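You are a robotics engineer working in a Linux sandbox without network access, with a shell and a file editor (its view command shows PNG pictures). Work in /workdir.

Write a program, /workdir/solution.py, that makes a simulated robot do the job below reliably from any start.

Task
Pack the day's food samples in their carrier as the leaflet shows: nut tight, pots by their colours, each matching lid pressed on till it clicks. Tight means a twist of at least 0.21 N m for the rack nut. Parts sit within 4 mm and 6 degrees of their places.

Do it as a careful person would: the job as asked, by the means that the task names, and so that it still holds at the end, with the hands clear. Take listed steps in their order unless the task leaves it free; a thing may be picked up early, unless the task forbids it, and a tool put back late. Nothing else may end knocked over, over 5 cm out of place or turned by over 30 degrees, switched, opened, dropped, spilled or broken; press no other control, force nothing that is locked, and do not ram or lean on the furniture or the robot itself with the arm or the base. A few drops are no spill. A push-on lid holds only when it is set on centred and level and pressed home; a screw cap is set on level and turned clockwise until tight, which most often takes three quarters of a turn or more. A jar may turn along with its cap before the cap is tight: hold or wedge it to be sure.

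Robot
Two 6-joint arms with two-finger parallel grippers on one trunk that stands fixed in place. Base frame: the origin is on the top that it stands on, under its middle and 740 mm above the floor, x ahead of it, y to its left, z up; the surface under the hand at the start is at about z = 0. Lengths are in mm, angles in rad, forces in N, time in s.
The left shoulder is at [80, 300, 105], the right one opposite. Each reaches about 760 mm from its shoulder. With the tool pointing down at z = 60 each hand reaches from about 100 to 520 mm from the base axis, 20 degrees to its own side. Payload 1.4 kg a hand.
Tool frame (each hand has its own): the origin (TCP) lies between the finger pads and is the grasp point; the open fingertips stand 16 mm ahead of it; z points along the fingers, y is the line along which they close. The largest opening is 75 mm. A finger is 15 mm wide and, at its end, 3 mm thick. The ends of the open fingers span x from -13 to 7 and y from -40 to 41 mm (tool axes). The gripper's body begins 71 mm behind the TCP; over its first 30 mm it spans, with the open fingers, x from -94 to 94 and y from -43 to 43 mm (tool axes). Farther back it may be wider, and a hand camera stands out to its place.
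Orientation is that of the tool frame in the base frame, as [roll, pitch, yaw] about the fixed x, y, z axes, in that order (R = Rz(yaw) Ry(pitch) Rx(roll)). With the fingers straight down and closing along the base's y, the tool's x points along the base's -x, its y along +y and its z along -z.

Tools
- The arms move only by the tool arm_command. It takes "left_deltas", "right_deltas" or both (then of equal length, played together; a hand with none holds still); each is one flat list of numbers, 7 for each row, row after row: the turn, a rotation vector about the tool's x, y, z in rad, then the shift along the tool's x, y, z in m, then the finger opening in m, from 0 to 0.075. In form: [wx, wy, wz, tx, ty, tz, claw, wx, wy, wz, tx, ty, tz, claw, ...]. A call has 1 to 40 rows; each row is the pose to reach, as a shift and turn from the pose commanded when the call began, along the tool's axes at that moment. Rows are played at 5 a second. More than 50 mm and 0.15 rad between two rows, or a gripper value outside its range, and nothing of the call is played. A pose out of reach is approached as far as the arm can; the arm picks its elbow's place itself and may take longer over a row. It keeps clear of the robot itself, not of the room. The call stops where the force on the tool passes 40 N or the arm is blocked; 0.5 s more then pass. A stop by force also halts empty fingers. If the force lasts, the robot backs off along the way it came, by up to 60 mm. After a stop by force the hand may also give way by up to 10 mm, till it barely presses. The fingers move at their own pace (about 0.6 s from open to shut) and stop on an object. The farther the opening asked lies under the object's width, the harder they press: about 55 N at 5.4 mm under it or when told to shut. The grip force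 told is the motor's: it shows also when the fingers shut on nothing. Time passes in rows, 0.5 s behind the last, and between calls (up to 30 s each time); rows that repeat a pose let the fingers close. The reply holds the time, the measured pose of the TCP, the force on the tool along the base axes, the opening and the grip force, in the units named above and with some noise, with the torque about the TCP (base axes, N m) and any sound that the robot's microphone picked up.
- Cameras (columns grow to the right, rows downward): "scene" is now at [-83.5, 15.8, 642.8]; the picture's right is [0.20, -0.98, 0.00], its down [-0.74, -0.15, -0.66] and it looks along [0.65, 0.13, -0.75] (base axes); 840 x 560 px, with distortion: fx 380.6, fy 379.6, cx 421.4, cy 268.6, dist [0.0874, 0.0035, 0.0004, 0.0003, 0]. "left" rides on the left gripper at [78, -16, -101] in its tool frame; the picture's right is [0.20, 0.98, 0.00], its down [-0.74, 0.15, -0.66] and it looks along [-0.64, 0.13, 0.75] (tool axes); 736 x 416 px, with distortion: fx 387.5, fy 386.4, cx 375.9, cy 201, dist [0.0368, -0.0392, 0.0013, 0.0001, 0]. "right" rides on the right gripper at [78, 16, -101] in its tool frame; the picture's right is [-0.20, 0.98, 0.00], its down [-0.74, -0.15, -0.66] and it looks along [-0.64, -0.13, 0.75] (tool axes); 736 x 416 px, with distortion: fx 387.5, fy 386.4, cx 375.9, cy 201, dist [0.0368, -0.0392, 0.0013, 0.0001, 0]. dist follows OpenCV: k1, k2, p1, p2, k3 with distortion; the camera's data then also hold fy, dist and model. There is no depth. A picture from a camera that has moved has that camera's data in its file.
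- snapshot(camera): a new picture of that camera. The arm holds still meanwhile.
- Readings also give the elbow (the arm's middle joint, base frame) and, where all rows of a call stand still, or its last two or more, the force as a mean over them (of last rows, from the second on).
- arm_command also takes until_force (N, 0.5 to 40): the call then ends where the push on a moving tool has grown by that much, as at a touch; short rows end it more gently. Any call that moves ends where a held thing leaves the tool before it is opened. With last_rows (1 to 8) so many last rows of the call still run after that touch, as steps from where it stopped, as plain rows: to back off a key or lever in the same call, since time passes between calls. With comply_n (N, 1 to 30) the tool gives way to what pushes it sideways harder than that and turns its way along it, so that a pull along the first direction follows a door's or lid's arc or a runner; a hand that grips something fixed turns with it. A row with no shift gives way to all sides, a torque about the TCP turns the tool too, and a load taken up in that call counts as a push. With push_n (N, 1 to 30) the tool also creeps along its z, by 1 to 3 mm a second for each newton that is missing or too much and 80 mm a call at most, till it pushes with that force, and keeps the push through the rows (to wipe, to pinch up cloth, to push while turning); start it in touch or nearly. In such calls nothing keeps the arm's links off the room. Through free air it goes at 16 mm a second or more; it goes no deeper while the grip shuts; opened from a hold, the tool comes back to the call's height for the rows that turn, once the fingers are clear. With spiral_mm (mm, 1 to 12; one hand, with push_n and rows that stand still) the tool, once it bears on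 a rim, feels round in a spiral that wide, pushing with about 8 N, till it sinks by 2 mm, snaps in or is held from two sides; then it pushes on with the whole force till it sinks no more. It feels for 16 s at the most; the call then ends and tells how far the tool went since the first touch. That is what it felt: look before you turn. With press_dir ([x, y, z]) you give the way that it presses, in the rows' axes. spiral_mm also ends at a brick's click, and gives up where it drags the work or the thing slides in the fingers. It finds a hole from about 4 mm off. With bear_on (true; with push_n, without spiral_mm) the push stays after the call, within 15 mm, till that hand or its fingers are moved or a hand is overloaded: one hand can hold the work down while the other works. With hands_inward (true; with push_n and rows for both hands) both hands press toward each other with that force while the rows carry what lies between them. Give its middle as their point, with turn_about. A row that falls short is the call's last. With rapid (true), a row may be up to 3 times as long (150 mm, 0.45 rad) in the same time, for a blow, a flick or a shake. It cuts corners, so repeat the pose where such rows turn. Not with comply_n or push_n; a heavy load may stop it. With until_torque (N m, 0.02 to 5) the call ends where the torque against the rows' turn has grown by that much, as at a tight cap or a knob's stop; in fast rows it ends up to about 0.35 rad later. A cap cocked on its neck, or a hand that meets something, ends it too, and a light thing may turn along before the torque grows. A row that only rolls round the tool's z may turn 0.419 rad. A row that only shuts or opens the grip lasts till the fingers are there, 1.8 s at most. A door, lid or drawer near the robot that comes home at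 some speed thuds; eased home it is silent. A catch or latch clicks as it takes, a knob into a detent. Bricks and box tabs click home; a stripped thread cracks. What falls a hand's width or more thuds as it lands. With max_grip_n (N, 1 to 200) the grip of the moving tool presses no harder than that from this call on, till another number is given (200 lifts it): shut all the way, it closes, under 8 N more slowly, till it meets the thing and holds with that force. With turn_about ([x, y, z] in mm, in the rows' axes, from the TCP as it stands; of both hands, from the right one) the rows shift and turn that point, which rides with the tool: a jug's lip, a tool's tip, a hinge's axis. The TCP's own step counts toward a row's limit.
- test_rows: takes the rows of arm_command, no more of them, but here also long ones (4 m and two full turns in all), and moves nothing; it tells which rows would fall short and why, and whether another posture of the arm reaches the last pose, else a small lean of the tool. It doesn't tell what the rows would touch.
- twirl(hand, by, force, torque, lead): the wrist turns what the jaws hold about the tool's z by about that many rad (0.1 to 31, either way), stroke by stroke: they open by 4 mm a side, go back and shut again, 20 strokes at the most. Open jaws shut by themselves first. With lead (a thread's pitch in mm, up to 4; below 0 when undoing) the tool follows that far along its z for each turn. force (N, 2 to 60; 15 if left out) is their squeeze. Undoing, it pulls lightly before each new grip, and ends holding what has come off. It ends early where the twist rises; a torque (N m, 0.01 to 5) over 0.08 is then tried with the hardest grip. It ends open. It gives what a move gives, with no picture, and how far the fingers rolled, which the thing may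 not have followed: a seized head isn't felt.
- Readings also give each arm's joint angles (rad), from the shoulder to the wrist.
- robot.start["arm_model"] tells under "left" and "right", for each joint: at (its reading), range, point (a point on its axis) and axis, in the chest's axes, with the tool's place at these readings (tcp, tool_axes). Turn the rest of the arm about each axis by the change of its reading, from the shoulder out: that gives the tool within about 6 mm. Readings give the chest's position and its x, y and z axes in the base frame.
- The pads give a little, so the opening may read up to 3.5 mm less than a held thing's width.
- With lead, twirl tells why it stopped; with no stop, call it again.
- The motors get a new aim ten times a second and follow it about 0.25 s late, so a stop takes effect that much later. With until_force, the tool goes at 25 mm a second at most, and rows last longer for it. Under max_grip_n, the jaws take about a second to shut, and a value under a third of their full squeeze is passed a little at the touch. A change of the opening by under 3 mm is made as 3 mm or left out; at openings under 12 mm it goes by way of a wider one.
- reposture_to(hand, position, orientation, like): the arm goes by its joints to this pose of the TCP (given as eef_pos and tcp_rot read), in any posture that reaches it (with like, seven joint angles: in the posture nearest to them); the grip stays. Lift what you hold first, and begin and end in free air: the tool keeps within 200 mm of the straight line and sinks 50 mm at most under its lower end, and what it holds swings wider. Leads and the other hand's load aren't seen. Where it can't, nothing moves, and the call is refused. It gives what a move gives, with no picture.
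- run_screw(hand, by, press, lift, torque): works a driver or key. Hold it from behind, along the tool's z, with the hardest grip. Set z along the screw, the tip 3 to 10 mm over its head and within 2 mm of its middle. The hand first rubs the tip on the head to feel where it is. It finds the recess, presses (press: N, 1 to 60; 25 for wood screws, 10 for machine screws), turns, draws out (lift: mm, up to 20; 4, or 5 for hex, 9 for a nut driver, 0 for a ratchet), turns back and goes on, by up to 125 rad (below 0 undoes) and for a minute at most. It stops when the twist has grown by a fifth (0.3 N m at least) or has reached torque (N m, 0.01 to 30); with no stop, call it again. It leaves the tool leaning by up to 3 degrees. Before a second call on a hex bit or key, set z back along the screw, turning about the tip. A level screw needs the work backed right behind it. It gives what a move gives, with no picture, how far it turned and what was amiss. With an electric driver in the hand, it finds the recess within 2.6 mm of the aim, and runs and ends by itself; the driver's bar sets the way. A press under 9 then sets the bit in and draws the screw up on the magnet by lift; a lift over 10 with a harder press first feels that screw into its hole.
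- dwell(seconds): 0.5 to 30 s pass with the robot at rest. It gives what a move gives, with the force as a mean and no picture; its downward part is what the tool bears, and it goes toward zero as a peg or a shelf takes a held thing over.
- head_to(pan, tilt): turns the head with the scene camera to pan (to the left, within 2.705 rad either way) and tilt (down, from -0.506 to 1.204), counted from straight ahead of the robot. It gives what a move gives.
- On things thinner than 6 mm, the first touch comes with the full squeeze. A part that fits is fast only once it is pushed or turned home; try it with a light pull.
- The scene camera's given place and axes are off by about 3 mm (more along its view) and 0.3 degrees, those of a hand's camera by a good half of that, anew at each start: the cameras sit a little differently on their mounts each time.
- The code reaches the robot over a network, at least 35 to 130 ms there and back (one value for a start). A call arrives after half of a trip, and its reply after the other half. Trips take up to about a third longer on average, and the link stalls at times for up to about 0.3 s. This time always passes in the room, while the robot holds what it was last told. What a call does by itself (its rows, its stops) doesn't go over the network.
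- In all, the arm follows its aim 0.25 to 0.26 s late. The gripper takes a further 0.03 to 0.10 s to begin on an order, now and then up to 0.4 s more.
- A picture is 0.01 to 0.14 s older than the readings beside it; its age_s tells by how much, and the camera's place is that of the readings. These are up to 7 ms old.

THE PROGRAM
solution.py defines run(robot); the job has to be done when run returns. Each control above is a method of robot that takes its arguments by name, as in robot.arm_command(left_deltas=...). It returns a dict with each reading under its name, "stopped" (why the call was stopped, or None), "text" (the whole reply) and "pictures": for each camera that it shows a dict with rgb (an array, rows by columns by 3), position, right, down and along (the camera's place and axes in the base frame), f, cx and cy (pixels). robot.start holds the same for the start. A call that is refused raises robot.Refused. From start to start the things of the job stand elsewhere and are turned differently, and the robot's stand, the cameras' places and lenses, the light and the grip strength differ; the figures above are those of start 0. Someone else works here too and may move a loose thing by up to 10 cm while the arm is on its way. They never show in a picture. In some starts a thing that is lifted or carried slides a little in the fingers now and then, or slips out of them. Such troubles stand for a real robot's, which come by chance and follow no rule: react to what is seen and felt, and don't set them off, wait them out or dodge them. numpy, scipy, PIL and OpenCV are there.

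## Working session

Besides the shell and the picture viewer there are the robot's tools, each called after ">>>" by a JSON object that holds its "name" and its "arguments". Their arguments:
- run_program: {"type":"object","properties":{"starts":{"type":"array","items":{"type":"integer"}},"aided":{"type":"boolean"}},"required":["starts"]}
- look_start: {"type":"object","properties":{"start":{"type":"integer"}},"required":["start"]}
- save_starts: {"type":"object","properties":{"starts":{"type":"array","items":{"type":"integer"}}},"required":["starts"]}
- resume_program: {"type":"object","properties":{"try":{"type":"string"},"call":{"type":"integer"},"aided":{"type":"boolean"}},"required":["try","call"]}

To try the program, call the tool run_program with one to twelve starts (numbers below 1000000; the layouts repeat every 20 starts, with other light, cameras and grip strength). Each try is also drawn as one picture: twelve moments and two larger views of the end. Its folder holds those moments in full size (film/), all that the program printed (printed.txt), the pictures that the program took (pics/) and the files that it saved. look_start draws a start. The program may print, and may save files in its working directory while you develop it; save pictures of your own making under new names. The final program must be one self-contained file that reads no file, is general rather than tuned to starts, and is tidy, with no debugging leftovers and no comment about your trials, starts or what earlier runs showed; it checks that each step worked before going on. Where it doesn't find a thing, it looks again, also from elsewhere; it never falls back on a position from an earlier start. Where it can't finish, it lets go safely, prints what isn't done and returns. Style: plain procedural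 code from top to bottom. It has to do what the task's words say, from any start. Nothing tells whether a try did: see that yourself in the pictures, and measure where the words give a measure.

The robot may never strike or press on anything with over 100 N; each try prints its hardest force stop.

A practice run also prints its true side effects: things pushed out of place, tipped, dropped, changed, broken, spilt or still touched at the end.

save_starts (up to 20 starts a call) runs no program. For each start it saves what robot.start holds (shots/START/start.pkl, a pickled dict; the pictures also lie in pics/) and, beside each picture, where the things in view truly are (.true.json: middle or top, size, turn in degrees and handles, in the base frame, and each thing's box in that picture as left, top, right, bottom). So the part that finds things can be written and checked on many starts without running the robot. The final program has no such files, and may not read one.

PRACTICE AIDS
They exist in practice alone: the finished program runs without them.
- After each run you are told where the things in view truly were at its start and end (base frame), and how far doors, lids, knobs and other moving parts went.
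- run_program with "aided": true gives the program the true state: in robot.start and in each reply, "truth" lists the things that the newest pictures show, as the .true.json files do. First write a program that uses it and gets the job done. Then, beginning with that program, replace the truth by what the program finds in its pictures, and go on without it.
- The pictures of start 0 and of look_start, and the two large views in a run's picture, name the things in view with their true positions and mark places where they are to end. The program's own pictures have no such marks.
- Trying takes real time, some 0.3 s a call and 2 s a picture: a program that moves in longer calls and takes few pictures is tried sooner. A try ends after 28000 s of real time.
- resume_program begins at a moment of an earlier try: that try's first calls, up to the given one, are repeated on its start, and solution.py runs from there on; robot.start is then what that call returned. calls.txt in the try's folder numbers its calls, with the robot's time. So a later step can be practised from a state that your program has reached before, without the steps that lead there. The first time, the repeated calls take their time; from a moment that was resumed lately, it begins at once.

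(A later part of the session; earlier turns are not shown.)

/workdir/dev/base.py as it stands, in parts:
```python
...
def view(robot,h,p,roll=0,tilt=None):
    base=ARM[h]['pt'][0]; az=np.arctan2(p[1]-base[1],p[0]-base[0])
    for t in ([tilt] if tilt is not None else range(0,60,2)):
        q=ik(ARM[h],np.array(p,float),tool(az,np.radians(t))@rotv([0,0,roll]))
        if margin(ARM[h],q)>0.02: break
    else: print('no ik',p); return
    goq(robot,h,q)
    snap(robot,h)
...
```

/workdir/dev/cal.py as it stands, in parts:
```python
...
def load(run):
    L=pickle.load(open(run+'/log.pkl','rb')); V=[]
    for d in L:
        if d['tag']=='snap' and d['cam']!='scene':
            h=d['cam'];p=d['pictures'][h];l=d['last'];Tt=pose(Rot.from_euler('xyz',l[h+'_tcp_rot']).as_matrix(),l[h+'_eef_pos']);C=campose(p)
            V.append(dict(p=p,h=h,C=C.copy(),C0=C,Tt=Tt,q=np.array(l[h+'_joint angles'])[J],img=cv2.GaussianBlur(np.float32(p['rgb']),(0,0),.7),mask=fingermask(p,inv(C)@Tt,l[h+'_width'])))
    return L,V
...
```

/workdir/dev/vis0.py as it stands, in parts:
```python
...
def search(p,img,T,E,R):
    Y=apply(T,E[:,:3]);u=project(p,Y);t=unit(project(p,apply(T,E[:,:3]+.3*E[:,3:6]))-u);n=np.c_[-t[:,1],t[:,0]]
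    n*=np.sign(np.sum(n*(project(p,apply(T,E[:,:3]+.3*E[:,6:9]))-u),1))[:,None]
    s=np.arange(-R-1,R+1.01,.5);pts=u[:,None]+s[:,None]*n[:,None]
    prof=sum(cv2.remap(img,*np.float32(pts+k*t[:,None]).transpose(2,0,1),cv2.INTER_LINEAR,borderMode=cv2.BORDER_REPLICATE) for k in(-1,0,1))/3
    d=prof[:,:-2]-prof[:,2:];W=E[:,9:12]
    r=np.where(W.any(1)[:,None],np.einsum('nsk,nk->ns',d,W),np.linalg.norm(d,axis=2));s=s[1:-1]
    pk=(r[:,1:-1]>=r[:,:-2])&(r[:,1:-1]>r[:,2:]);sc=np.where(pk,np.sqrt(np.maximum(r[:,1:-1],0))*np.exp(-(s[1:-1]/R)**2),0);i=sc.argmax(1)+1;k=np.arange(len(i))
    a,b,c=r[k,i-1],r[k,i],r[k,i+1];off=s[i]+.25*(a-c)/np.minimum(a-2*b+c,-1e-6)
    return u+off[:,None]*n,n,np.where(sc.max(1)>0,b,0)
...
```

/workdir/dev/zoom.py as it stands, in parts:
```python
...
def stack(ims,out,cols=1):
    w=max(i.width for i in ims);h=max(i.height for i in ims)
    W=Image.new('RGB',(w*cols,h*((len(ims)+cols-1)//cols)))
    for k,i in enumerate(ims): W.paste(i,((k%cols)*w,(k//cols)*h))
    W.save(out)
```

```bash
mkdir -p /workdir/src && cd /workdir && cat > src/a_head.py <<'E'
"""Pack the day's food samples in their carrier.

The leaflet's order is followed: two cold packs, the rack, its nut, four pots, four lids.

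The arms' readings are some millimetres and degrees off, so a Kalman filter holds the pose of every
thing and camera together with the errors of both arms.  Each picture corrects it, by matching the
known outlines of the things to the edges in the picture.  Every grasp and every setting down is
aimed from a fresh picture and checked in another.

Lengths are in mm, angles in rad.  Poses are 4x4 matrices; a thing's frame is at the middle of its foot.
"""
import itertools
from types import SimpleNamespace as Record

import cv2
import numpy as np
from scipy.linalg import block_diag
from scipy.spatial import ConvexHull
from scipy.spatial.transform import Rotation

DEG = np.pi / 180
UP = np.array([0.0, 0.0, 1.0])
inv = np.linalg.inv
norm = np.linalg.norm

# All that is known of the robot and the room; set_up() fills it.
world = Record()


# ------------------------------------------------------------------------------------------ poses

def pose(shift=(0, 0, 0), turn=(0, 0, 0)):
    """The pose, or poses, with this shift and rotation vector."""
    shift, turn = np.broadcast_arrays(np.asarray(shift, float), np.asarray(turn, float))
    T = np.zeros(shift.shape[:-1] + (4, 4))
    T[..., :3, :3] = Rotation.from_rotvec(np.array(turn)).as_matrix()
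    T[..., :3, 3] = shift
    T[..., 3, 3] = 1
    return T


def pose_of(position, rotation):
    return pose(position, Rotation.from_matrix(rotation).as_rotvec())


def nudge(twist):
    return pose(twist[..., :3], twist[..., 3:])


def twist_of(T):
    return np.concatenate([T[..., :3, 3], Rotation.from_matrix(T[..., :3, :3]).as_rotvec()], -1)


def apply(T, points):
    """Points moved by one pose or by each of several."""
    return np.asarray(points, float) @ np.swapaxes(T[..., :3, :3], -1, -2) + T[..., None, :3, 3]


def adjoint(T):
    """Carries a twist given in the frame T over to the frame that T is given in."""
    R = T[:3, :3]
    return np.block([[R, np.cross(T[:3, 3], R.T).T], [np.zeros((3, 3)), R]])


def unit(v):
    v = np.asarray(v, float)
    return v / np.maximum(norm(v, axis=-1, keepdims=True), 1e-9)


def yaw_of(T):
    return np.arctan2(T[1, 0], T[0, 0])


def tilt_of(T):
    return np.arccos(np.clip(T[2, 2], -1, 1))


def wrap(angle, period=2 * np.pi):
    return (angle + period / 2) % period - period / 2


E
cat > src/b_shapes.py <<'E'
# ----------------------------------------------------------------------------------------- shapes

# The corner of the carrier (signs of x and y) that bears each colour's label.
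CORNERS = {'red': (-1, 1), 'blue': (1, 1), 'green': (-1, -1), 'yellow': (1, -1)}
HOLE_X, HOLE_Y = 46.1, 40.1
PIN_X, PIN_TOP, STUD_TOP = 89.2, 63.7, 105.0
FLOOR_TOP, WALL_TOP = 10.0, 50.0
HEIGHT = {'carrier': 105.0, 'pack': 22.0, 'rack': 41.0, 'nut': 14.0, 'pot': 66.0, 'lid': 12.0}
RADIUS = {'carrier': 138.0, 'pack': 80.0, 'rack': 121.0, 'nut': 14.0, 'pot': 22.8, 'lid': 25.05}
REST_HEIGHT = {'carrier': 0.0, 'pack': 4.0, 'rack': 12.0, 'nut': 4.0, 'pot': 4.0, 'lid': 4.0}
# The turn after which a thing looks the same again; round things have none.
SYMMETRY = {'carrier': 2 * np.pi, 'pack': np.pi, 'rack': np.pi}

# How the colour steps across an outline, from outside to inside; 'any' takes every step.
STEPS = {'any': (0, 0, 0), 'light': (1, 1, 1), 'dark': (-1, -1, -1), 'ice': (-.8, .1, .7),
         'red': (1, -.5, -.5), 'green': (-.5, 1, -.5), 'blue': (-.7, -.1, .8), 'yellow': (.5, .5, -1)}
STEP_NAMES = list(STEPS)
STEP_WEIGHTS = unit(list(STEPS.values()))
HUES = {'red': 4 * DEG, 'yellow': 49 * DEG, 'green': 128 * DEG, 'blue': -138 * DEG, 'ice': -159 * DEG,
        'food': 52 * DEG}


def outline_points(points, along, outward, step):
    """Rows of an outline: the point, the way along the outline, the way out of it, the colour step."""
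    points, along, outward = np.broadcast_arrays(points, unit(along), np.asarray(outward, float))
    return np.c_[points, along, outward, np.full(len(points), STEP_NAMES.index(step))]


def line(a, b, outward, step, count):
    way = np.subtract(b, a)
    return outline_points(a + way * (np.arange(count)[:, None] + .5) / count, way, outward, step)


def rectangle(xs, ys, z, step, count_x, count_y):
    (x0, x1), (y0, y1) = sorted(xs), sorted(ys)
    return np.vstack([line((x0, y0, z), (x1, y0, z), (0, -1, 0), step, count_x),
                      line((x0, y1, z), (x1, y1, z), (0, 1, 0), step, count_x),
                      line((x0, y0, z), (x0, y1, z), (-1, 0, 0), step, count_y),
                      line((x1, y0, z), (x1, y1, z), (1, 0, 0), step, count_y)])


def circle(centre, radius, step, count, near=None, far=None, outward=None):
    """A level circle: all of it, or only the half near to a point, or the half far from it."""
    angle = np.arange(count) * 2 * np.pi / count
    spoke = np.c_[np.cos(angle), np.sin(angle), np.zeros(count)]
    rows = outline_points(centre + radius * spoke, np.cross(UP, spoke), spoke if outward is None else outward, step)
    for eye, side in ((near, 1), (far, -1)):
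        if eye is not None:
            rows = rows[side * np.sum(unit(eye[:2] - rows[:, :2]) * spoke[:, :2], 1) > .15]
    return rows


def flanks(x, radius, z0, z1, step, count, eye):
    """The two straight sides of an upright cylinder, as seen from eye."""
    middle = np.arctan2(eye[1], eye[0] - x)
    half = np.arccos(min(1, radius / max(np.hypot(eye[1], eye[0] - x), 1)))
    spokes = [np.array([np.cos(a), np.sin(a), 0]) for a in (middle - half, middle + half)]
    return np.vstack([line((x, 0, z0) + radius * s, (x, 0, z1) + radius * s, s, step, count) for s in spokes])


def carrier_outline(eye):
    parts = [rectangle((a * 80.3, a * 98.2), (b * 52.3, b * 94.2), 50.3, colour, 4, 9)
             for colour, (a, b) in CORNERS.items()]
    for a in (-1, 1):
        parts += [line((a * 100, -50, 50.3), (a * 100, 50, 50.3), (a, 0, 0), 'any', 8),
                  line((a * 77.5, -50, 50.3), (a * 77.5, 50, 50.3), (-a, 0, 0), 'any', 8),
                  line((-75, a * 95, 25), (75, a * 95, 25), (0, a, 0), 'any', 10),
                  line((-75, a * 86, 25), (75, a * 86, 25), (0, -a, 0), 'any', 10),
                  line((a * 58.3, -11, 21), (a * 58.3, 11, 21), (-a, 0, 0), 'any', 3),
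                  flanks(a * PIN_X, 4, 52, 62, 'any', 3, eye),
                  circle((a * PIN_X, 0, 50.3), 4, 'any', 8, near=eye),
                  circle((a * PIN_X, 0, PIN_TOP), 3, 'any', 8, far=eye)]
    return parts + [flanks(0, 4, 20, 102, 'any', 12, eye), circle((0, 0, STUD_TOP), 3, 'any', 10, far=eye),
                    circle((0, 0, FLOOR_TOP), 4, 'any', 10, near=eye)]


def pack_outline(eye):
    parts = [rectangle((x - 4, x + 4), (-18, 18), 22, 'light', 1, 7) for x in (-60.2, 0, 60.2)]
    rounding = 5.3
    for side, half, length, count in (((0, 1, 0), 25, 70, 18), ((0, -1, 0), 25, 70, 18),
                                      ((1, 0, 0), 76, 19, 6), ((-1, 0, 0), 76, 19, 6)):
        along = np.cross(UP, side)
        axis = np.multiply(side, half - rounding) + UP * (22 - rounding if eye @ side < half else rounding)
        outward = unit(np.cross(along, eye - axis))
        outward *= np.sign(outward @ side)
        middle = axis + rounding * outward
        parts.append(line(middle - length * along, middle + length * along, outward, 'ice', count))
    return parts


def outline(thing, eye):
    """The edges that a thing shows to an eye at this place of the thing's own frame."""
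    colour = thing.colour
    if thing.kind == 'carrier':
        parts = carrier_outline(eye)
    elif thing.kind == 'pack':
        parts = pack_outline(eye)
    elif thing.kind == 'rack':
        parts = [circle((a * HOLE_X, b * HOLE_Y, 4.4), 23.5, 'any', 24) for a, b in CORNERS.values()]
        parts += [circle((a * PIN_X, 0, 4.4), 4.7, 'any', 8) for a in (-1, 1)]
        parts += [rectangle((-100, 100), (-67.5, 67.5), 4.4, 'any', 20, 14), circle((0, 0, 41), 10.9, 'any', 16),
                  circle((0, 0, 41), 4.6, 'dark', 10), circle((0, 0, 4.4), 10.9, 'dark', 16, near=eye),
                  flanks(0, 10.9, 6, 38, 'dark', 5, eye)]
    elif thing.kind == 'pot':
        parts = [circle((0, 0, 62.2), 21, 'yellow', 36, far=eye), circle((0, 0, 66), 22.5, 'any', 28, far=eye),
                 circle((0, 0, 38.3), 22.8, colour, 36, near=eye, outward=-UP),
                 circle((0, 0, 56), 22.8, colour, 36, near=eye, outward=UP),
                 flanks(0, 22.8, 39, 53, colour, 3, eye), circle((0, 0, 0), 20.2, 'any', 28, near=eye, outward=-UP)]
    elif thing.kind == 'lid':
        parts = [circle((0, 0, 12), 25.05, colour, 48, far=eye), circle((0, 0, 12), 25.05, 'any', 36, near=eye),
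                 circle((0, 0, 0), 25.05, colour, 48, near=eye, outward=-UP), flanks(0, 25.05, 2, 10, colour, 2, eye)]
    else:
        parts = [circle((0, 0, 14), 14, 'any', 36), circle((0, 0, 14), 4.1, 'dark', 12),
                 circle((0, 0, 0), 14, 'dark', 36, near=eye, outward=-UP)]
    rows = np.vstack(parts)
    rows[:, 3:6] *= np.sign(np.sum(np.cross(rows[:, 3:6], rows[:, 6:9]) * (eye - rows[:, :3]), 1))[:, None]
    return rows


def patches(thing, eye):
    """Points of a thing whose hue is known, and those hues."""
    if thing.kind == 'carrier':
        spots = [((a * x, b * y, 50.3), colour) for colour, (a, b) in CORNERS.items()
                 for x, y in ((89, 58), (85, 73), (93, 73), (89, 88))]
    elif thing.kind == 'pack':
        spots = [((x, y, 22), 'ice') for x in (-69, -45, -15, 15, 45, 69) for y in (-14, 14)]
    elif thing.kind == 'lid':
        spots = [((*spot[:2], 12), thing.colour) for spot in circle((0, 0, 0), 18, 'any', 12)]
    elif thing.kind == 'pot':
        spots = [(spot[:3], thing.colour) for spot in circle((0, 0, 46), 22.8, 'any', 20, near=eye)]
        spots += [(spot[:3], 'food') for spot in circle((0, 0, 62.2), 12, 'any', 6)]
    else:
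        spots = []
    return np.array([spot for spot, _ in spots]).reshape(-1, 3), np.array([HUES[hue] for _, hue in spots])


def solid(points):
    """The planes that bound the convex hull of these points."""
    return np.unique(ConvexHull(np.array(list(points), float)).equations.round(6), axis=0)


def block(xs, ys, zs):
    return solid(itertools.product(xs, ys, zs))


def drum(radius, z0, z1, x=0):
    return solid(np.vstack([circle((x, 0, z), radius * 1.02, 'any', 12)[:, :3] for z in (z0, z1)]))


SOLIDS = {
    'carrier': [block((a * 77.5, a * 100), (-95, 95), (0, WALL_TOP)) for a in (-1, 1)]
               + [block((-78, 78), (a * 86, a * 95), (0, 25)) for a in (-1, 1)]
               + [drum(4, WALL_TOP, PIN_TOP, a * PIN_X) for a in (-1, 1)]
               + [drum(4, 0, STUD_TOP), block((-100, 100), (-95, 95), (0, FLOOR_TOP))],
    'pack': [solid(point for x, y, z in ((76, 25, (4, 18)), (72, 21, (0, 22)))
                   for point in itertools.product((-x, x), (-y, y), z))],
    'rack': [block((-100, 100), (-67.5, 67.5), (0, 4.4)), drum(10.9, 0, 41)],
    'nut': [drum(14, 0, 14)],
    'pot': [drum(21, 0, 62.2)],
    'lid': [drum(25.05, 0, 12)],
}

# Cuts through a finger, from its tip up: tool z, the span in x, the span in y outward from the pad.
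FINGER_CUTS = ((16, (-5.4, 5.4), (0, 2.2)), (-12, (-21, 6), (0, 8)), (-52, (-46, 6.5), (-3, 24.5)),
               (-64, (-56, 7), (-3, 24.5)))
FINGER_CORNERS = [np.array([(x, y, z) for z, xs, ys in pair for x in xs for y in ys], float)
                  for pair in zip(FINGER_CUTS, FINGER_CUTS[1:])]
FINGER_SOLIDS = [solid(corners) for corners in FINGER_CORNERS]
# The gripper's rail, its motor and the camera on its stalk: spans in the tool's x, y and z.
HAND_BLOCKS = (((-94, 8), (-62, 62), (-100, -64)), ((-80, -8), (-36, 36), (-200, -100)),
               ((8, 60), (-24, 24), (-135, -95)), ((60, 96), (-36, 36), (-135, -84)))
HAND_SOLIDS = [block(*spans) for spans in HAND_BLOCKS]


E
cat > src/c_filter.py <<'E'
# ------------------------------------------------------------------------------------- kinematics

JOINT_AXES = np.array([(0, 0, 1), (0, 1, 0), (0, 1, 0), (0, 1, 0), (1, 0, 0), (0, 0, 1)], float)
LINK_MASSES = np.array([0, .7, 1.2, .9, .4, .8, .3])


def chain(arm, q):
    """The poses of the six joints and of the tool, in the frame of the arm's foot."""
    steps = pose(arm.links, np.vstack([JOINT_AXES * np.asarray(q)[:, None], (0, 0, 0)]))
    return np.array(list(itertools.accumulate(steps, np.matmul)))


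def joints_for(arm, T):
    """The joint angles that put the tool at T (in the frame of the arm's foot); NaN if out of reach."""
    upper, fore, wrist = arm.links[2:5, 2]
    R = T[..., :3, :3]
    x, y, z = np.moveaxis(T[..., :3, 3] - R @ arm.links[6], -1, 0)
    swing = np.arctan2(y, x)
    cos, sin = np.cos(swing)[..., None], np.sin(swing)[..., None]
    ahead, across = cos * R[..., 0, :] + sin * R[..., 1, :], cos * R[..., 1, :] - sin * R[..., 0, :]
    pitch = np.arctan2(ahead[..., 2], R[..., 2, 2]) % (2 * np.pi)
    out = np.hypot(x, y) - arm.links[1, 0] - wrist * np.sin(pitch)
    high = z - arm.links[1, 2] - wrist * np.cos(pitch)
    bend = (out ** 2 + high ** 2 - upper ** 2 - fore ** 2) / (2 * upper * fore)
    elbow = np.arccos(np.where(np.abs(bend) < 1, bend, np.nan))
    shoulder = np.arctan2(out, high) - np.arctan2(fore * np.sin(elbow), upper + fore * np.cos(elbow))
    return np.stack([swing, shoulder, elbow, pitch - shoulder - elbow, -np.arcsin(across[..., 2]),
                     np.arctan2(across[..., 0], across[..., 1])], -1)


def joint_twists(links):
    """How each joint moves what it carries, as twists in the frame that the links are given in."""
    axes = np.einsum('jab,jb->ja', links[:6, :3, :3], JOINT_AXES)
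    return np.vstack([np.cross(links[:6, :3, 3], axes).T, axes.T])


def weight_torques(arm, q, masses):
    """The torques (N m) on the joints from masses (kg) at the joints and at the tool."""
    links = chain(arm, q)
    places, axes = links[:, :3, 3], joint_twists(links)[3:].T
    moments = np.cross(places[None] - places[:6, None], -9.8e-3 * UP) * masses[:, None]
    return np.einsum('jmk,jk,jm->j', moments, axes, np.triu(np.ones((6, 7))))


def error_terms(arm, q, play):
    """How the true joint angles differ from those read: by an offset, play in the gears, bending and drift."""
    return np.hstack([np.eye(6), np.diag(play), np.diag(weight_torques(arm, q, LINK_MASSES)), np.eye(6)])


# ----------------------------------------------------------------------------------------- filter

DRIFT = 1.2e-3


def add_unknowns(sigmas):
    first = len(world.cov)
    world.cov = block_diag(world.cov, np.diag(np.square(sigmas)))
    return slice(first, len(world.cov))


def spread(mm, degrees):
    """Standard deviations of a twist; each part is one number, or three for x, y and z."""
    return np.r_[np.broadcast_to(mm, 3), np.broadcast_to(degrees, 3) * DEG]


def add_frame(kind, parent, T, sigmas, **more):
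    """A frame whose pose on its parent is unknown by a twist of the given spread."""
    frame = Record(kind=kind, parent=parent, T=T, columns=add_unknowns(sigmas), **more)
    world.frames.append(frame)
    return frame


def locate(frame):
    """A frame's pose in the room, and the twist by which each unknown moves it."""
    if frame is None:
        return np.eye(4), np.zeros((6, len(world.cov)))
    T, slopes = locate(frame.parent)
    if frame.kind == 'hand':
        terms = error_terms(frame, frame.q, frame.play)
        links = T @ chain(frame, frame.q + terms @ frame.errors)
        slopes[:, frame.columns] += joint_twists(links) @ terms
        return links[6], slopes
    T = T @ frame.T
    slopes[:, frame.columns] += adjoint(T)
    return T, slopes


def where(frame):
    return locate(frame)[0]


def relate(frame, viewer):
    """A frame's pose in another, and the twist in its own axes by which each unknown moves it there."""
    (T, slopes), (V, viewer_slopes) = locate(frame), locate(viewer)
    return inv(V) @ T, adjoint(inv(T)) @ (slopes - viewer_slopes)


def correct(frame, viewer, T, information, pull=np.zeros(6)):
    """Take in a measured pose T of a frame in another, with the information and the rest of pull about T."""
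    taken = np.zeros(len(world.cov))
    for _ in range(3):
        now, H = relate(frame, viewer)
        gain = world.cov @ H.T @ inv(np.eye(6) + information @ H @ world.cov @ H.T)
        total = gain @ (pull + information @ (H @ taken - twist_of(inv(T) @ now)))
        for other in world.frames:
            other.T = other.T @ nudge((total - taken)[other.columns])
        for arm in world.arms:
            arm.errors += (total - taken)[arm.columns]
        taken = total
    cov = world.cov - gain @ information @ H @ world.cov
    world.cov = (cov + cov.T) / 2


def assume(frame, parent, T, sigmas):
    """Take in that a frame is at T on another, within the given spread."""
    correct(frame, parent, T, np.diag(1 / np.square(sigmas)))


def loosen(frame, sigmas):
    """Allow that a frame has moved by about this much."""
    world.cov[frame.columns, frame.columns] += np.diag(np.square(sigmas))


def attach(thing, parent):
    """From now on the thing moves with this parent: a hand, another thing, or None for the room."""
    thing.T, H = relate(thing, parent)
    change = np.eye(len(world.cov))
    change[thing.columns] = H
    world.cov = change @ world.cov @ change.T
    thing.parent = parent


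def note_joints(arm, q):
    """Take in new joint readings: the play follows the way of travel and the drift is renewed."""
    kept = np.exp(-norm(q - arm.q) / .6 - np.abs(q - arm.q) / .3)
    drift = slice(arm.columns.stop - 6, arm.columns.stop)
    arm.errors[-6:] *= kept
    world.cov[drift] *= kept[:, None]
    world.cov[:, drift] *= kept
    world.cov[drift, drift] += np.diag(DRIFT ** 2 * (1 - kept ** 2))
    arm.play = np.clip(arm.play + (q - arm.q) / .004, -1, 1)
    arm.q = q


def read_pose(reply, name):
    return pose(reply[name + '_eef_pos'], Rotation.from_euler('xyz', reply[name + '_tcp_rot']).as_rotvec())


def camera_pose(picture):
    return pose_of(picture['position'], np.transpose([picture['right'], picture['down'], picture['along']]))


def add_arm(start, name):
    """An arm's record: its build from the robot's own model, its unknown errors and its camera."""
    model = {key: np.array(value, float) for key, value in start['arm_model'][name].items()}
    used = np.ptp(model['range'], axis=1) > 0
    points, axes = model['point'][used] + start['chest position'], model['axis'][used]
    tool = pose_of(model['tcp'] + start['chest position'], model['tool_axes'].T)
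    wrist = points[5] + axes[5] * ((points[4] - points[5]) @ axes[5])
    foot = pose(points[0] * (1, 1, 0))
    links = np.array([(0, 0, 0), (norm((points[1] - points[0])[:2]), 0, points[1, 2]),
                      UP * norm(points[2] - points[1]), UP * norm(points[3] - points[2]),
                      UP * norm(wrist - points[3]), (0, 0, 0), -apply(inv(tool), [wrist])[0]])
    arm = Record(kind='hand', name=name, foot=foot, links=links, errors=np.zeros(24), play=np.zeros(6),
                 parent=add_frame('foot', None, foot, spread((5, 5, 3), (.8, .8, 2))), held=None,
                 width=start[name + '_width'], opening=75.0, side=np.sign(foot[1, 3]))
    arm.columns = add_unknowns(np.r_[np.full(6, 3 * DEG), np.full(6, 1.5e-3), np.full(6, 1.5e-3), np.full(6, DRIFT)])
    arm.errors[6:12] = -1.5e-3
    home = joints_for(arm, inv(foot) @ tool)
    signs = np.sign(np.sum(joint_twists(chain(arm, home))[3:].T * axes, 1))
    arm.limits = np.sort(home[:, None] + signs[:, None] * (model['range'][used] - model['at'][used, None]), 1)
    arm.q = joints_for(arm, inv(foot) @ read_pose(start, name))
    arm.command = arm.q.copy()
    arm.mount = inv(read_pose(start, name)) @ camera_pose(start['pictures'][name])
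    arm.camera = add_frame('camera', arm, arm.mount, spread(1.5, .2), name=name)
    arm.solids = [drum(46, -20, length + 30) for length in links[2:5, 2]]
    return arm


def add_thing(kind, colour=None):
    name = kind if colour is None else f'{colour} {kind}'
    thing = add_frame(kind, None, np.eye(4), np.zeros(6), name=name, colour=colour, found=False)
    world.things.append(thing)
    return thing


def set_up(robot):
    vars(world).clear()
    vars(world).update(robot=robot, cov=np.zeros((0, 0)), frames=[], things=[], random=np.random.default_rng(0))
    world.left, world.right = world.arms = [add_arm(robot.start, name) for name in ('left', 'right')]
    world.head = add_frame('head', None, camera_pose(robot.start['pictures']['scene']), np.zeros(6))
    world.scene = add_frame('camera', world.head, np.eye(4), spread((2.5, 2.5, 4), .3), name='scene')
    world.carrier, world.rack = add_thing('carrier'), add_thing('rack')
    world.packs = [add_thing('pack') for _ in range(2)]
    world.pots = {colour: add_thing('pot', colour) for colour in CORNERS}
    world.lids = {colour: add_thing('lid', colour) for colour in CORNERS}
    world.nut = add_thing('nut')


E
cat > src/d_vision.py <<'E'
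# ----------------------------------------------------------------------------------------- seeing

def bodies(skip=()):
    """All that is known to take up room, as pairs of a pose and the solids in its frame."""
    return [(where(thing), SOLIDS[thing.kind]) for thing in world.things
            if thing.found and not any(thing is other for other in skip)]


def arm_bodies(arm):
    links = where(arm.parent) @ chain(arm, arm.q + error_terms(arm, arm.q, arm.play) @ arm.errors)
    fingers = [links[6] @ np.diag([1, side, 1, 1]) @ pose((0, arm.width / 2, 0)) for side in (-1, 1)]
    return ([(T, FINGER_SOLIDS) for T in fingers] + [(links[6], HAND_SOLIDS)]
            + [(T, [planes]) for T, planes in zip(links[1:4], arm.solids)])


def hidden(points, eye, blockers, margin):
    """Which points lie behind one of the bodies, as seen from eye."""
    behind = np.zeros(len(points), bool)
    for T, solids in blockers:
        local = np.c_[np.vstack([points, eye]), np.ones(len(points) + 1)] @ inv(T).T
        for planes in solids:
            outside = local @ planes.T - margin
            here, there = outside[:-1], outside[-1]
            if there.max() > 0:
                fall = here - there
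                crossing = here / np.where(np.abs(fall) < 1e-9, 1e-9, fall)
                enters = np.where(fall >= 0, crossing, 0).max(1)
                behind |= np.maximum(enters, 0) < np.where(fall < 0, crossing, 1).min(1)
    return behind


def develop(camera, picture):
    """A picture made ready for matching; it also brings the camera's reading up to date."""
    if camera is world.scene:
        world.head.T = camera_pose(picture)
    else:
        arm = camera.parent
        note_joints(arm, joints_for(arm, inv(arm.foot) @ camera_pose(picture) @ inv(arm.mount)))
    image = cv2.GaussianBlur(np.float32(picture['rgb']), (0, 0), .7)
    soft = cv2.GaussianBlur(image, (0, 0), 1)
    chroma = soft @ np.exp(2j * np.pi * np.arange(3) / 3) / (soft.mean(2) + 8)
    slopes = np.stack([cv2.Sobel(image, -1, *order, scale=1 / 8) for order in ((1, 0), (0, 1))], -1)
    return Record(camera=camera, lens=picture, image=image, chroma=chroma, slopes=slopes, maps={},
                  arms=[body for arm in world.arms for body in arm_bodies(arm)])


def project(view, points):
    """Pixels of points given in the camera's frame; those behind the camera land far outside."""
    lens = view.lens
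    depth = np.maximum(points[..., 2], 1)
    x, y = points[..., 0] / depth, points[..., 1] / depth
    k1, k2, p1, p2, k3 = lens.get('dist', np.zeros(5))
    r = np.minimum(x * x + y * y, 2.5)
    gain = 1 + r * (k1 + r * (k2 + r * k3))
    return np.stack([lens['cx'] + lens['f'] * (x * gain + 2 * p1 * x * y + p2 * (r + 2 * x * x)),
                     lens['cy'] + lens.get('fy', lens['f']) * (y * gain + p1 * (r + 2 * y * y) + 2 * p2 * x * y)], -1)


def project_edges(view, T, edges):
    """Pixels and outward normals of an outline, for one pose in the camera's frame or for many."""
    pixels = project(view, apply(T, edges[:, :3]))
    along = unit(project(view, apply(T, edges[:, :3] + .3 * edges[:, 3:6])) - pixels)
    return pixels, np.stack([along[..., 1], -along[..., 0]], -1)


def pixel_slopes(view, T, points):
    """How the pixels of points move with a twist of their frame."""
    small = np.diag(spread(.1, .05))
    moved = project(view, apply(T @ nudge(small), points)) - project(view, apply(T, points))
    return np.moveaxis(moved, 0, -1) / np.diag(small)


def look_up(picture, pixels):
    column = np.clip(pixels[..., 0] + .5, 0, picture.shape[1] - 1).astype(int)
    return picture[np.clip(pixels[..., 1] + .5, 0, picture.shape[0] - 1).astype(int), column]


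def in_sight(view, thing, T, points):
    """Which points of a thing at T in the camera's frame show in the picture."""
    eye = where(view.camera)
    local = apply(T, points)
    pixels = project(view, local)
    seen = (local[:, 2] > 20) & np.all((pixels > 4) & (pixels < np.subtract(view.image.shape[1::-1], 5)), 1)
    for blockers, margin in ((view.arms, 2.5), (bodies([thing]), 1), ([(eye @ T, SOLIDS[thing.kind])], -1.2)):
        seen[seen] = ~hidden(apply(eye, local[seen]), eye[:3, 3], blockers, margin)
    return seen


def visible_outline(view, thing, T):
    """The edges of a thing that should show, and their share of all that face the camera."""
    edges = outline(thing, inv(T)[:3, 3])
    seen = in_sight(view, thing, T, edges[:, :3])
    return edges[seen], seen.mean()


def edge_map(view, step, blur):
    """Strength and direction of one kind of colour step in each pixel, as complex numbers, spread out."""
    if (step, blur) not in view.maps:
        if (step, 0) not in view.maps:
            slope = view.slopes[..., 0] + 1j * view.slopes[..., 1]
            if STEP_NAMES[step] == 'any':
                sharp = (slope ** 2).sum(2) / ((np.abs(slope) ** 2).sum(2) + 50)
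            else:
                slope = -slope @ STEP_WEIGHTS[step]
                sharp = slope / np.sqrt(np.abs(slope) ** 2 + 25)
            sharp[[0, -1]] = sharp[:, [0, -1]] = 0
            view.maps[step, 0] = np.float32(np.dstack([sharp.real, sharp.imag]))
        view.maps[step, blur] = cv2.GaussianBlur(view.maps[step, 0], (0, 0), blur).view(np.complex64)[..., 0]
    return view.maps[step, blur]


def edge_scores(view, poses, edges, blur):
    """How well an outline lies on the picture's edges at each of many poses, to within about blur pixels."""
    pixels, normals = project_edges(view, poses, edges)
    facing = normals[..., 0] - 1j * normals[..., 1]
    blur = 2 ** (round(2 * np.log2(np.clip(blur, .7, 16))) / 2)
    total = np.zeros(len(poses))
    for step in np.unique(edges[:, 9]).astype(int):
        some = edges[:, 9] == step
        power = 2 if STEP_NAMES[step] == 'any' else 1
        total += (look_up(edge_map(view, step, blur), pixels[:, some]) * facing[:, some] ** power).real.sum(1)
    return total / len(edges)


def hue_matches(view, T, points, hues):
    chroma = look_up(view.chroma, project(view, apply(T, points)))
    return (np.abs(chroma) > .13) & (np.abs(wrap(np.angle(chroma) - hues)) < np.where(hues == HUES['food'], .65, .4))


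def nearest_edges(view, pixels, normals, steps, reach):
    """For each pixel, how far along its normal the best edge within reach lies, and whether there is one."""
    offsets = np.arange(-reach - 1, reach + 1.1, .5)
    along = normals[:, None, ::-1] * (1, -1)
    line_pixels = pixels[:, None] + offsets[:, None] * normals[:, None]
    profile = np.mean([cv2.remap(view.image, np.float32(line_pixels + side * along), None, cv2.INTER_LINEAR,
                                 borderMode=cv2.BORDER_REPLICATE) for side in (-1, 0, 1)], 0)
    change = profile[:, :-2] - profile[:, 2:]
    weights = STEP_WEIGHTS[steps.astype(int)]
    strength = np.where(weights.any(1)[:, None], np.einsum('nsk,nk->ns', change, weights), norm(change, axis=2))
    before, here, after, offsets = strength[:, :-2], strength[:, 1:-1], strength[:, 2:], offsets[2:-2]
    merit = np.sqrt(np.maximum(here, 0)) * np.exp(-(offsets / reach) ** 2)
    merit *= (here >= before) & (here > after) & (here > 4)
    best = np.arange(len(pixels)), merit.argmax(1)
    shift = .25 * (before - after)[best] / np.minimum((before - 2 * here + after)[best], -1e-6)
    return offsets[best[1]] + np.clip(shift, -.5, .5), merit[best] > 0


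def rough_twist(view, T, edges, cov):
    """The twist within cov that lays an outline best on the picture, by ever narrower random draws."""
    slopes = pixel_slopes(view, T, edges[:, :3])
    scatter = np.sqrt(np.einsum('nak,kl,nal->', slopes, cov, slopes) / len(edges) / 2)
    values, vectors = np.linalg.eigh(cov)
    root = vectors * np.sqrt(np.maximum(values, 0))
    best, size = np.zeros((1, 6)), 1.2
    while size * scatter > 1.5:
        count = int(np.clip(60 * size * scatter, 300, 2500))
        draws = np.vstack([best, best[np.arange(count) % len(best)] + size * world.random.normal(size=(count, 6))])
        scores = edge_scores(view, T @ nudge(draws @ root.T), edges[::len(edges) // 90 + 1], min(5, size * scatter / 5))
        best = draws[np.argsort(-scores * np.exp(-np.sum(draws ** 2, 1) / 120))[:10]]
        size *= .4
    return root @ best[0]


def match(view, thing, T, cov):
    """Fit a thing's outline to a picture, near the pose T in the camera's frame; None if too little shows."""
    edges, share = visible_outline(view, thing, T)
    if len(edges) < 14:
        return None
    twist = rough_twist(view, T, edges, cov)
    for reach in (4, 3, 3, 2, 2, 2):
        at = T @ nudge(twist)
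        if reach != 3:
            edges, share = visible_outline(view, thing, at) if reach == 4 or twist.any() else (edges, share)
        if len(edges) < 14:
            return None
        pixels, normals = project_edges(view, at, edges)
        misses, exists = nearest_edges(view, pixels, normals, edges[:, 9], reach)
        slopes = np.einsum('na,nak->nk', normals, pixel_slopes(view, at, edges[:, :3]))
        weights = exists / (1 + (misses / (.3 * reach)) ** 2) ** (1 if reach > 2 else 2)
        weights *= 4 * min(1, 16 / max(weights.sum(), 1))
        information, pull = (slopes.T * weights) @ slopes, (slopes.T * weights) @ misses
        twist = np.linalg.solve(np.eye(6) + cov @ information, cov @ (pull + information @ twist))
    points, hues = patches(thing, inv(at)[:3, 3])
    seen = in_sight(view, thing, at, points)
    coloured = hue_matches(view, at, points[seen], hues[seen]).mean() if seen.sum() > 2 else 1
    hits = np.mean(exists & (np.abs(misses) < .9))
    return Record(T=at, information=information, pull=pull, share=share, hits=hits, coloured=coloured,
                  count=len(edges), merit=hits * min(1, coloured / .7))


E
cat > dev/build.sh <<'E'
#!/bin/bash
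cd /workdir && cat src/*.py > core.py && python3 -c "import core"
E
chmod +x dev/build.sh && dev/build.sh && cat > dev/t1.py <<'E'
import sys; sys.path.insert(0,'.')
from core import *
import core,pickle,json,time
np.set_printoptions(precision=2,suppress=True,linewidth=200)
FOOD={'lentil':'red','omelette':'blue','salad':'green','custard':'yellow'}
def truth_list(things):
    out=[];k=0
    for t in things:
        n=t['name'];th=None
        if n=='sample carrier': th=world.carrier
        elif n=='cold pack': th=world.packs[k];k+=1
        elif n=='pot rack': th=world.rack
        elif n=='rack nut': th=world.nut
        elif n.endswith('sample pot'): th=world.pots[FOOD[n.split()[0]]]
        elif n.endswith('pot lid'): th=world.lids[n.split()[0]]
        if th: out.append((th,pose((*t['centre'][:2],t['foot_top_z'][0]),(0,0,t['yaw']*DEG))))
    return out
def overlay(view,s=2,arms=False):
    im=cv2.resize(view.lens['rgb'],None,fx=s,fy=s,interpolation=cv2.INTER_CUBIC)
    def dot(q,c,r=18): cv2.circle(im,tuple(int(round(v)) for v in np.clip((q+.5)*s-.5,-9999,9999)*16),r,c,-1,cv2.LINE_AA,4)
    for th in world.things:
        if not th.found: continue
        T=relate(th,view.camera)[0];E,_=visible_outline(view,th,T)
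        if len(E):
            u,n=project_edges(view,T,E);m,ex=nearest_edges(view,u,n,E[:,9],2)
            for q,ok in zip(u,ex&(abs(m)<.9)): dot(q,(0,255,0) if ok else (255,0,255))
    if arms:
        C=where(view.camera);g=np.mgrid[4:im.shape[1]//s:6,4:im.shape[0]//s:6].reshape(2,-1).T.astype(float);L=view.lens
        xy=cv2.undistortPoints(g[:,None],np.array([[L['f'],0,L['cx']],[0,L['fy'],L['cy']],[0,0,1]]),L['dist'])[:,0]
        for q in g[hidden(apply(C,np.c_[xy,np.ones(len(g))]*1500),C[:3,3],view.arms,2.5)]: dot(q,(255,0,0),14)
    return im
if __name__=='__main__':
  for k in map(int,sys.argv[1:]):
    s=pickle.load(open(f'shots/{k}/start.pkl','rb'));set_up(Record(start=s))
    if k==0: print(world.left.links,world.left.limits.T,world.left.q,world.right.limits.T,world.right.q,twist_of(inv(world.left.foot@chain(world.left,world.left.q)[6])@read_pose(s,'left')))
    for th,T in truth_list(json.load(open(f'shots/{k}/pics/000_scene.true.json'))['things']):
        th.T=T;th.found=True;loosen(th,spread((.5,.5,.3),(.2,.2,.5)))
    ims=[]
    for cam in (world.scene,world.left.camera,world.right.camera):
        v=develop(cam,s['pictures'][cam.name])
        for th in world.things:
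            t0=time.time();T,H=relate(th,cam);m=match(v,th,T,H@world.cov@H.T)
            if m is None: continue
            print(k,cam.name,th.name.ljust(12),'share %.2f n %d hits %.2f col %.2f t %.2f'%(m.share,m.count,m.hits,m.coloured,time.time()-t0),twist_of(inv(T)@m.T)/spread(1,1))
            if m.merit>.55 and m.share>.3: correct(th,cam,m.T,m.information,m.pull)
        cv2.imwrite(f'v/o_{cam.name}.png',overlay(v,2,True)[...,::-1])
E
python3 dev/t1.py 0
```

```text
[[  0.     0.     0.  ]
 [ 20.     0.   105.  ]
 [  0.     0.   264.04]
 [  0.     0.   252.24]
 [  0.     0.    73.98]
 [  0.     0.     0.  ]
 [ 44.04  -0.02 166.3 ]] [[-3.02 -1.54 -0.21 -1.3  -1.54 -2.06]
 [ 2.58  2.06  2.81  1.78  1.54  2.06]] [-0.01  0.44  1.04  1.67  0.01 -0.02] [[-2.58 -1.54 -0.2  -1.3  -1.54 -2.06]
 [ 3.02  2.06  2.81  1.78  1.54  2.06]] [ 0.01  0.46  1.02  1.69 -0.01  0.01] [ 0.  0.  0. -0.  0. -0.]
0 scene carrier      share 1.00 n 242 hits 0.93 col 1.00 t 0.19 [ 0.73  1.88 -0.34  0.07 -0.01  0.05]
0 scene rack         share 0.91 n 203 hits 0.91 col 1.00 t 0.03 [ 0.06 -0.3   0.79 -0.01 -0.05  0.1 ]
0 scene pack         share 0.73 n 70 hits 0.83 col 1.00 t 0.02 [ 0.18  0.72 -0.46  0.01  0.01  0.07]
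0 scene pack         share 1.00 n 96 hits 0.91 col 1.00 t 0.02 [-0.27  0.21  0.22 -0.01  0.    0.07]
0 scene red pot      share 1.00 n 80 hits 0.72 col 1.00 t 0.02 [ 0.2  -0.78 -0.51 -0.02  0.07 -0.06]
0 scene blue pot     share 1.00 n 80 hits 0.61 col 0.93 t 0.02 [ 0.17 -0.3   0.07 -0.01  0.03 -0.01]
0 scene green pot    share 1.00 n 78 hits 0.60 col 0.80 t 0.02 [ 0.26 -0.25  0.06  0.06  0.02 -0.01]
0 scene yellow pot   share 1.00 n 81 hits 0.84 col 1.00 t 0.02 [ 0.2  -0.25  0.26 -0.02  0.02 -0.01]
0 scene red lid      share 1.00 n 61 hits 0.67 col 1.00 t 0.02 [0.15 0.04 0.04 0.   0.   0.  ]
0 scene blue lid     share 1.00 n 63 hits 0.68 col 1.00 t 0.02 [-0.22  0.16 -0.04 -0.    0.01  0.01]
0 scene green lid    share 0.71 n 45 hits 0.91 col 1.00 t 0.02 [ 0.07 -0.15 -0.19 -0.03  0.03 -0.  ]
0 scene yellow lid   share 0.75 n 47 hits 0.83 col 1.00 t 0.02 [0.03 0.07 0.02 0.01 0.01 0.  ]
0 scene nut          share 1.00 n 64 hits 0.97 col 1.00 t 0.02 [ 0.38 -0.2  -0.   -0.    0.02  0.01]
0 left rack         share 0.85 n 189 hits 0.99 col 1.00 t 0.12 [ 2.11  0.85 -0.65  0.29  0.6   0.99]
0 right red pot      share 0.51 n 38 hits 0.87 col 1.00 t 0.12 [ 4.35 -8.6   1.42 -2.14 -0.41 -0.88]
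0 right green pot    share 0.31 n 24 hits 0.83 col 1.00 t 0.05 [ 0.02 -5.2  -0.84 -2.53 -0.21  2.18]
0 right blue lid     share 0.75 n 47 hits 0.96 col 1.00 t 0.04 [-0.29 -1.16 -1.8  -1.14 -0.16  0.09]
0 right green lid    share 0.63 n 39 hits 0.77 col 0.92 t 0.02 [-0.73  0.25 -0.54 -0.18  0.14  0.09]
```

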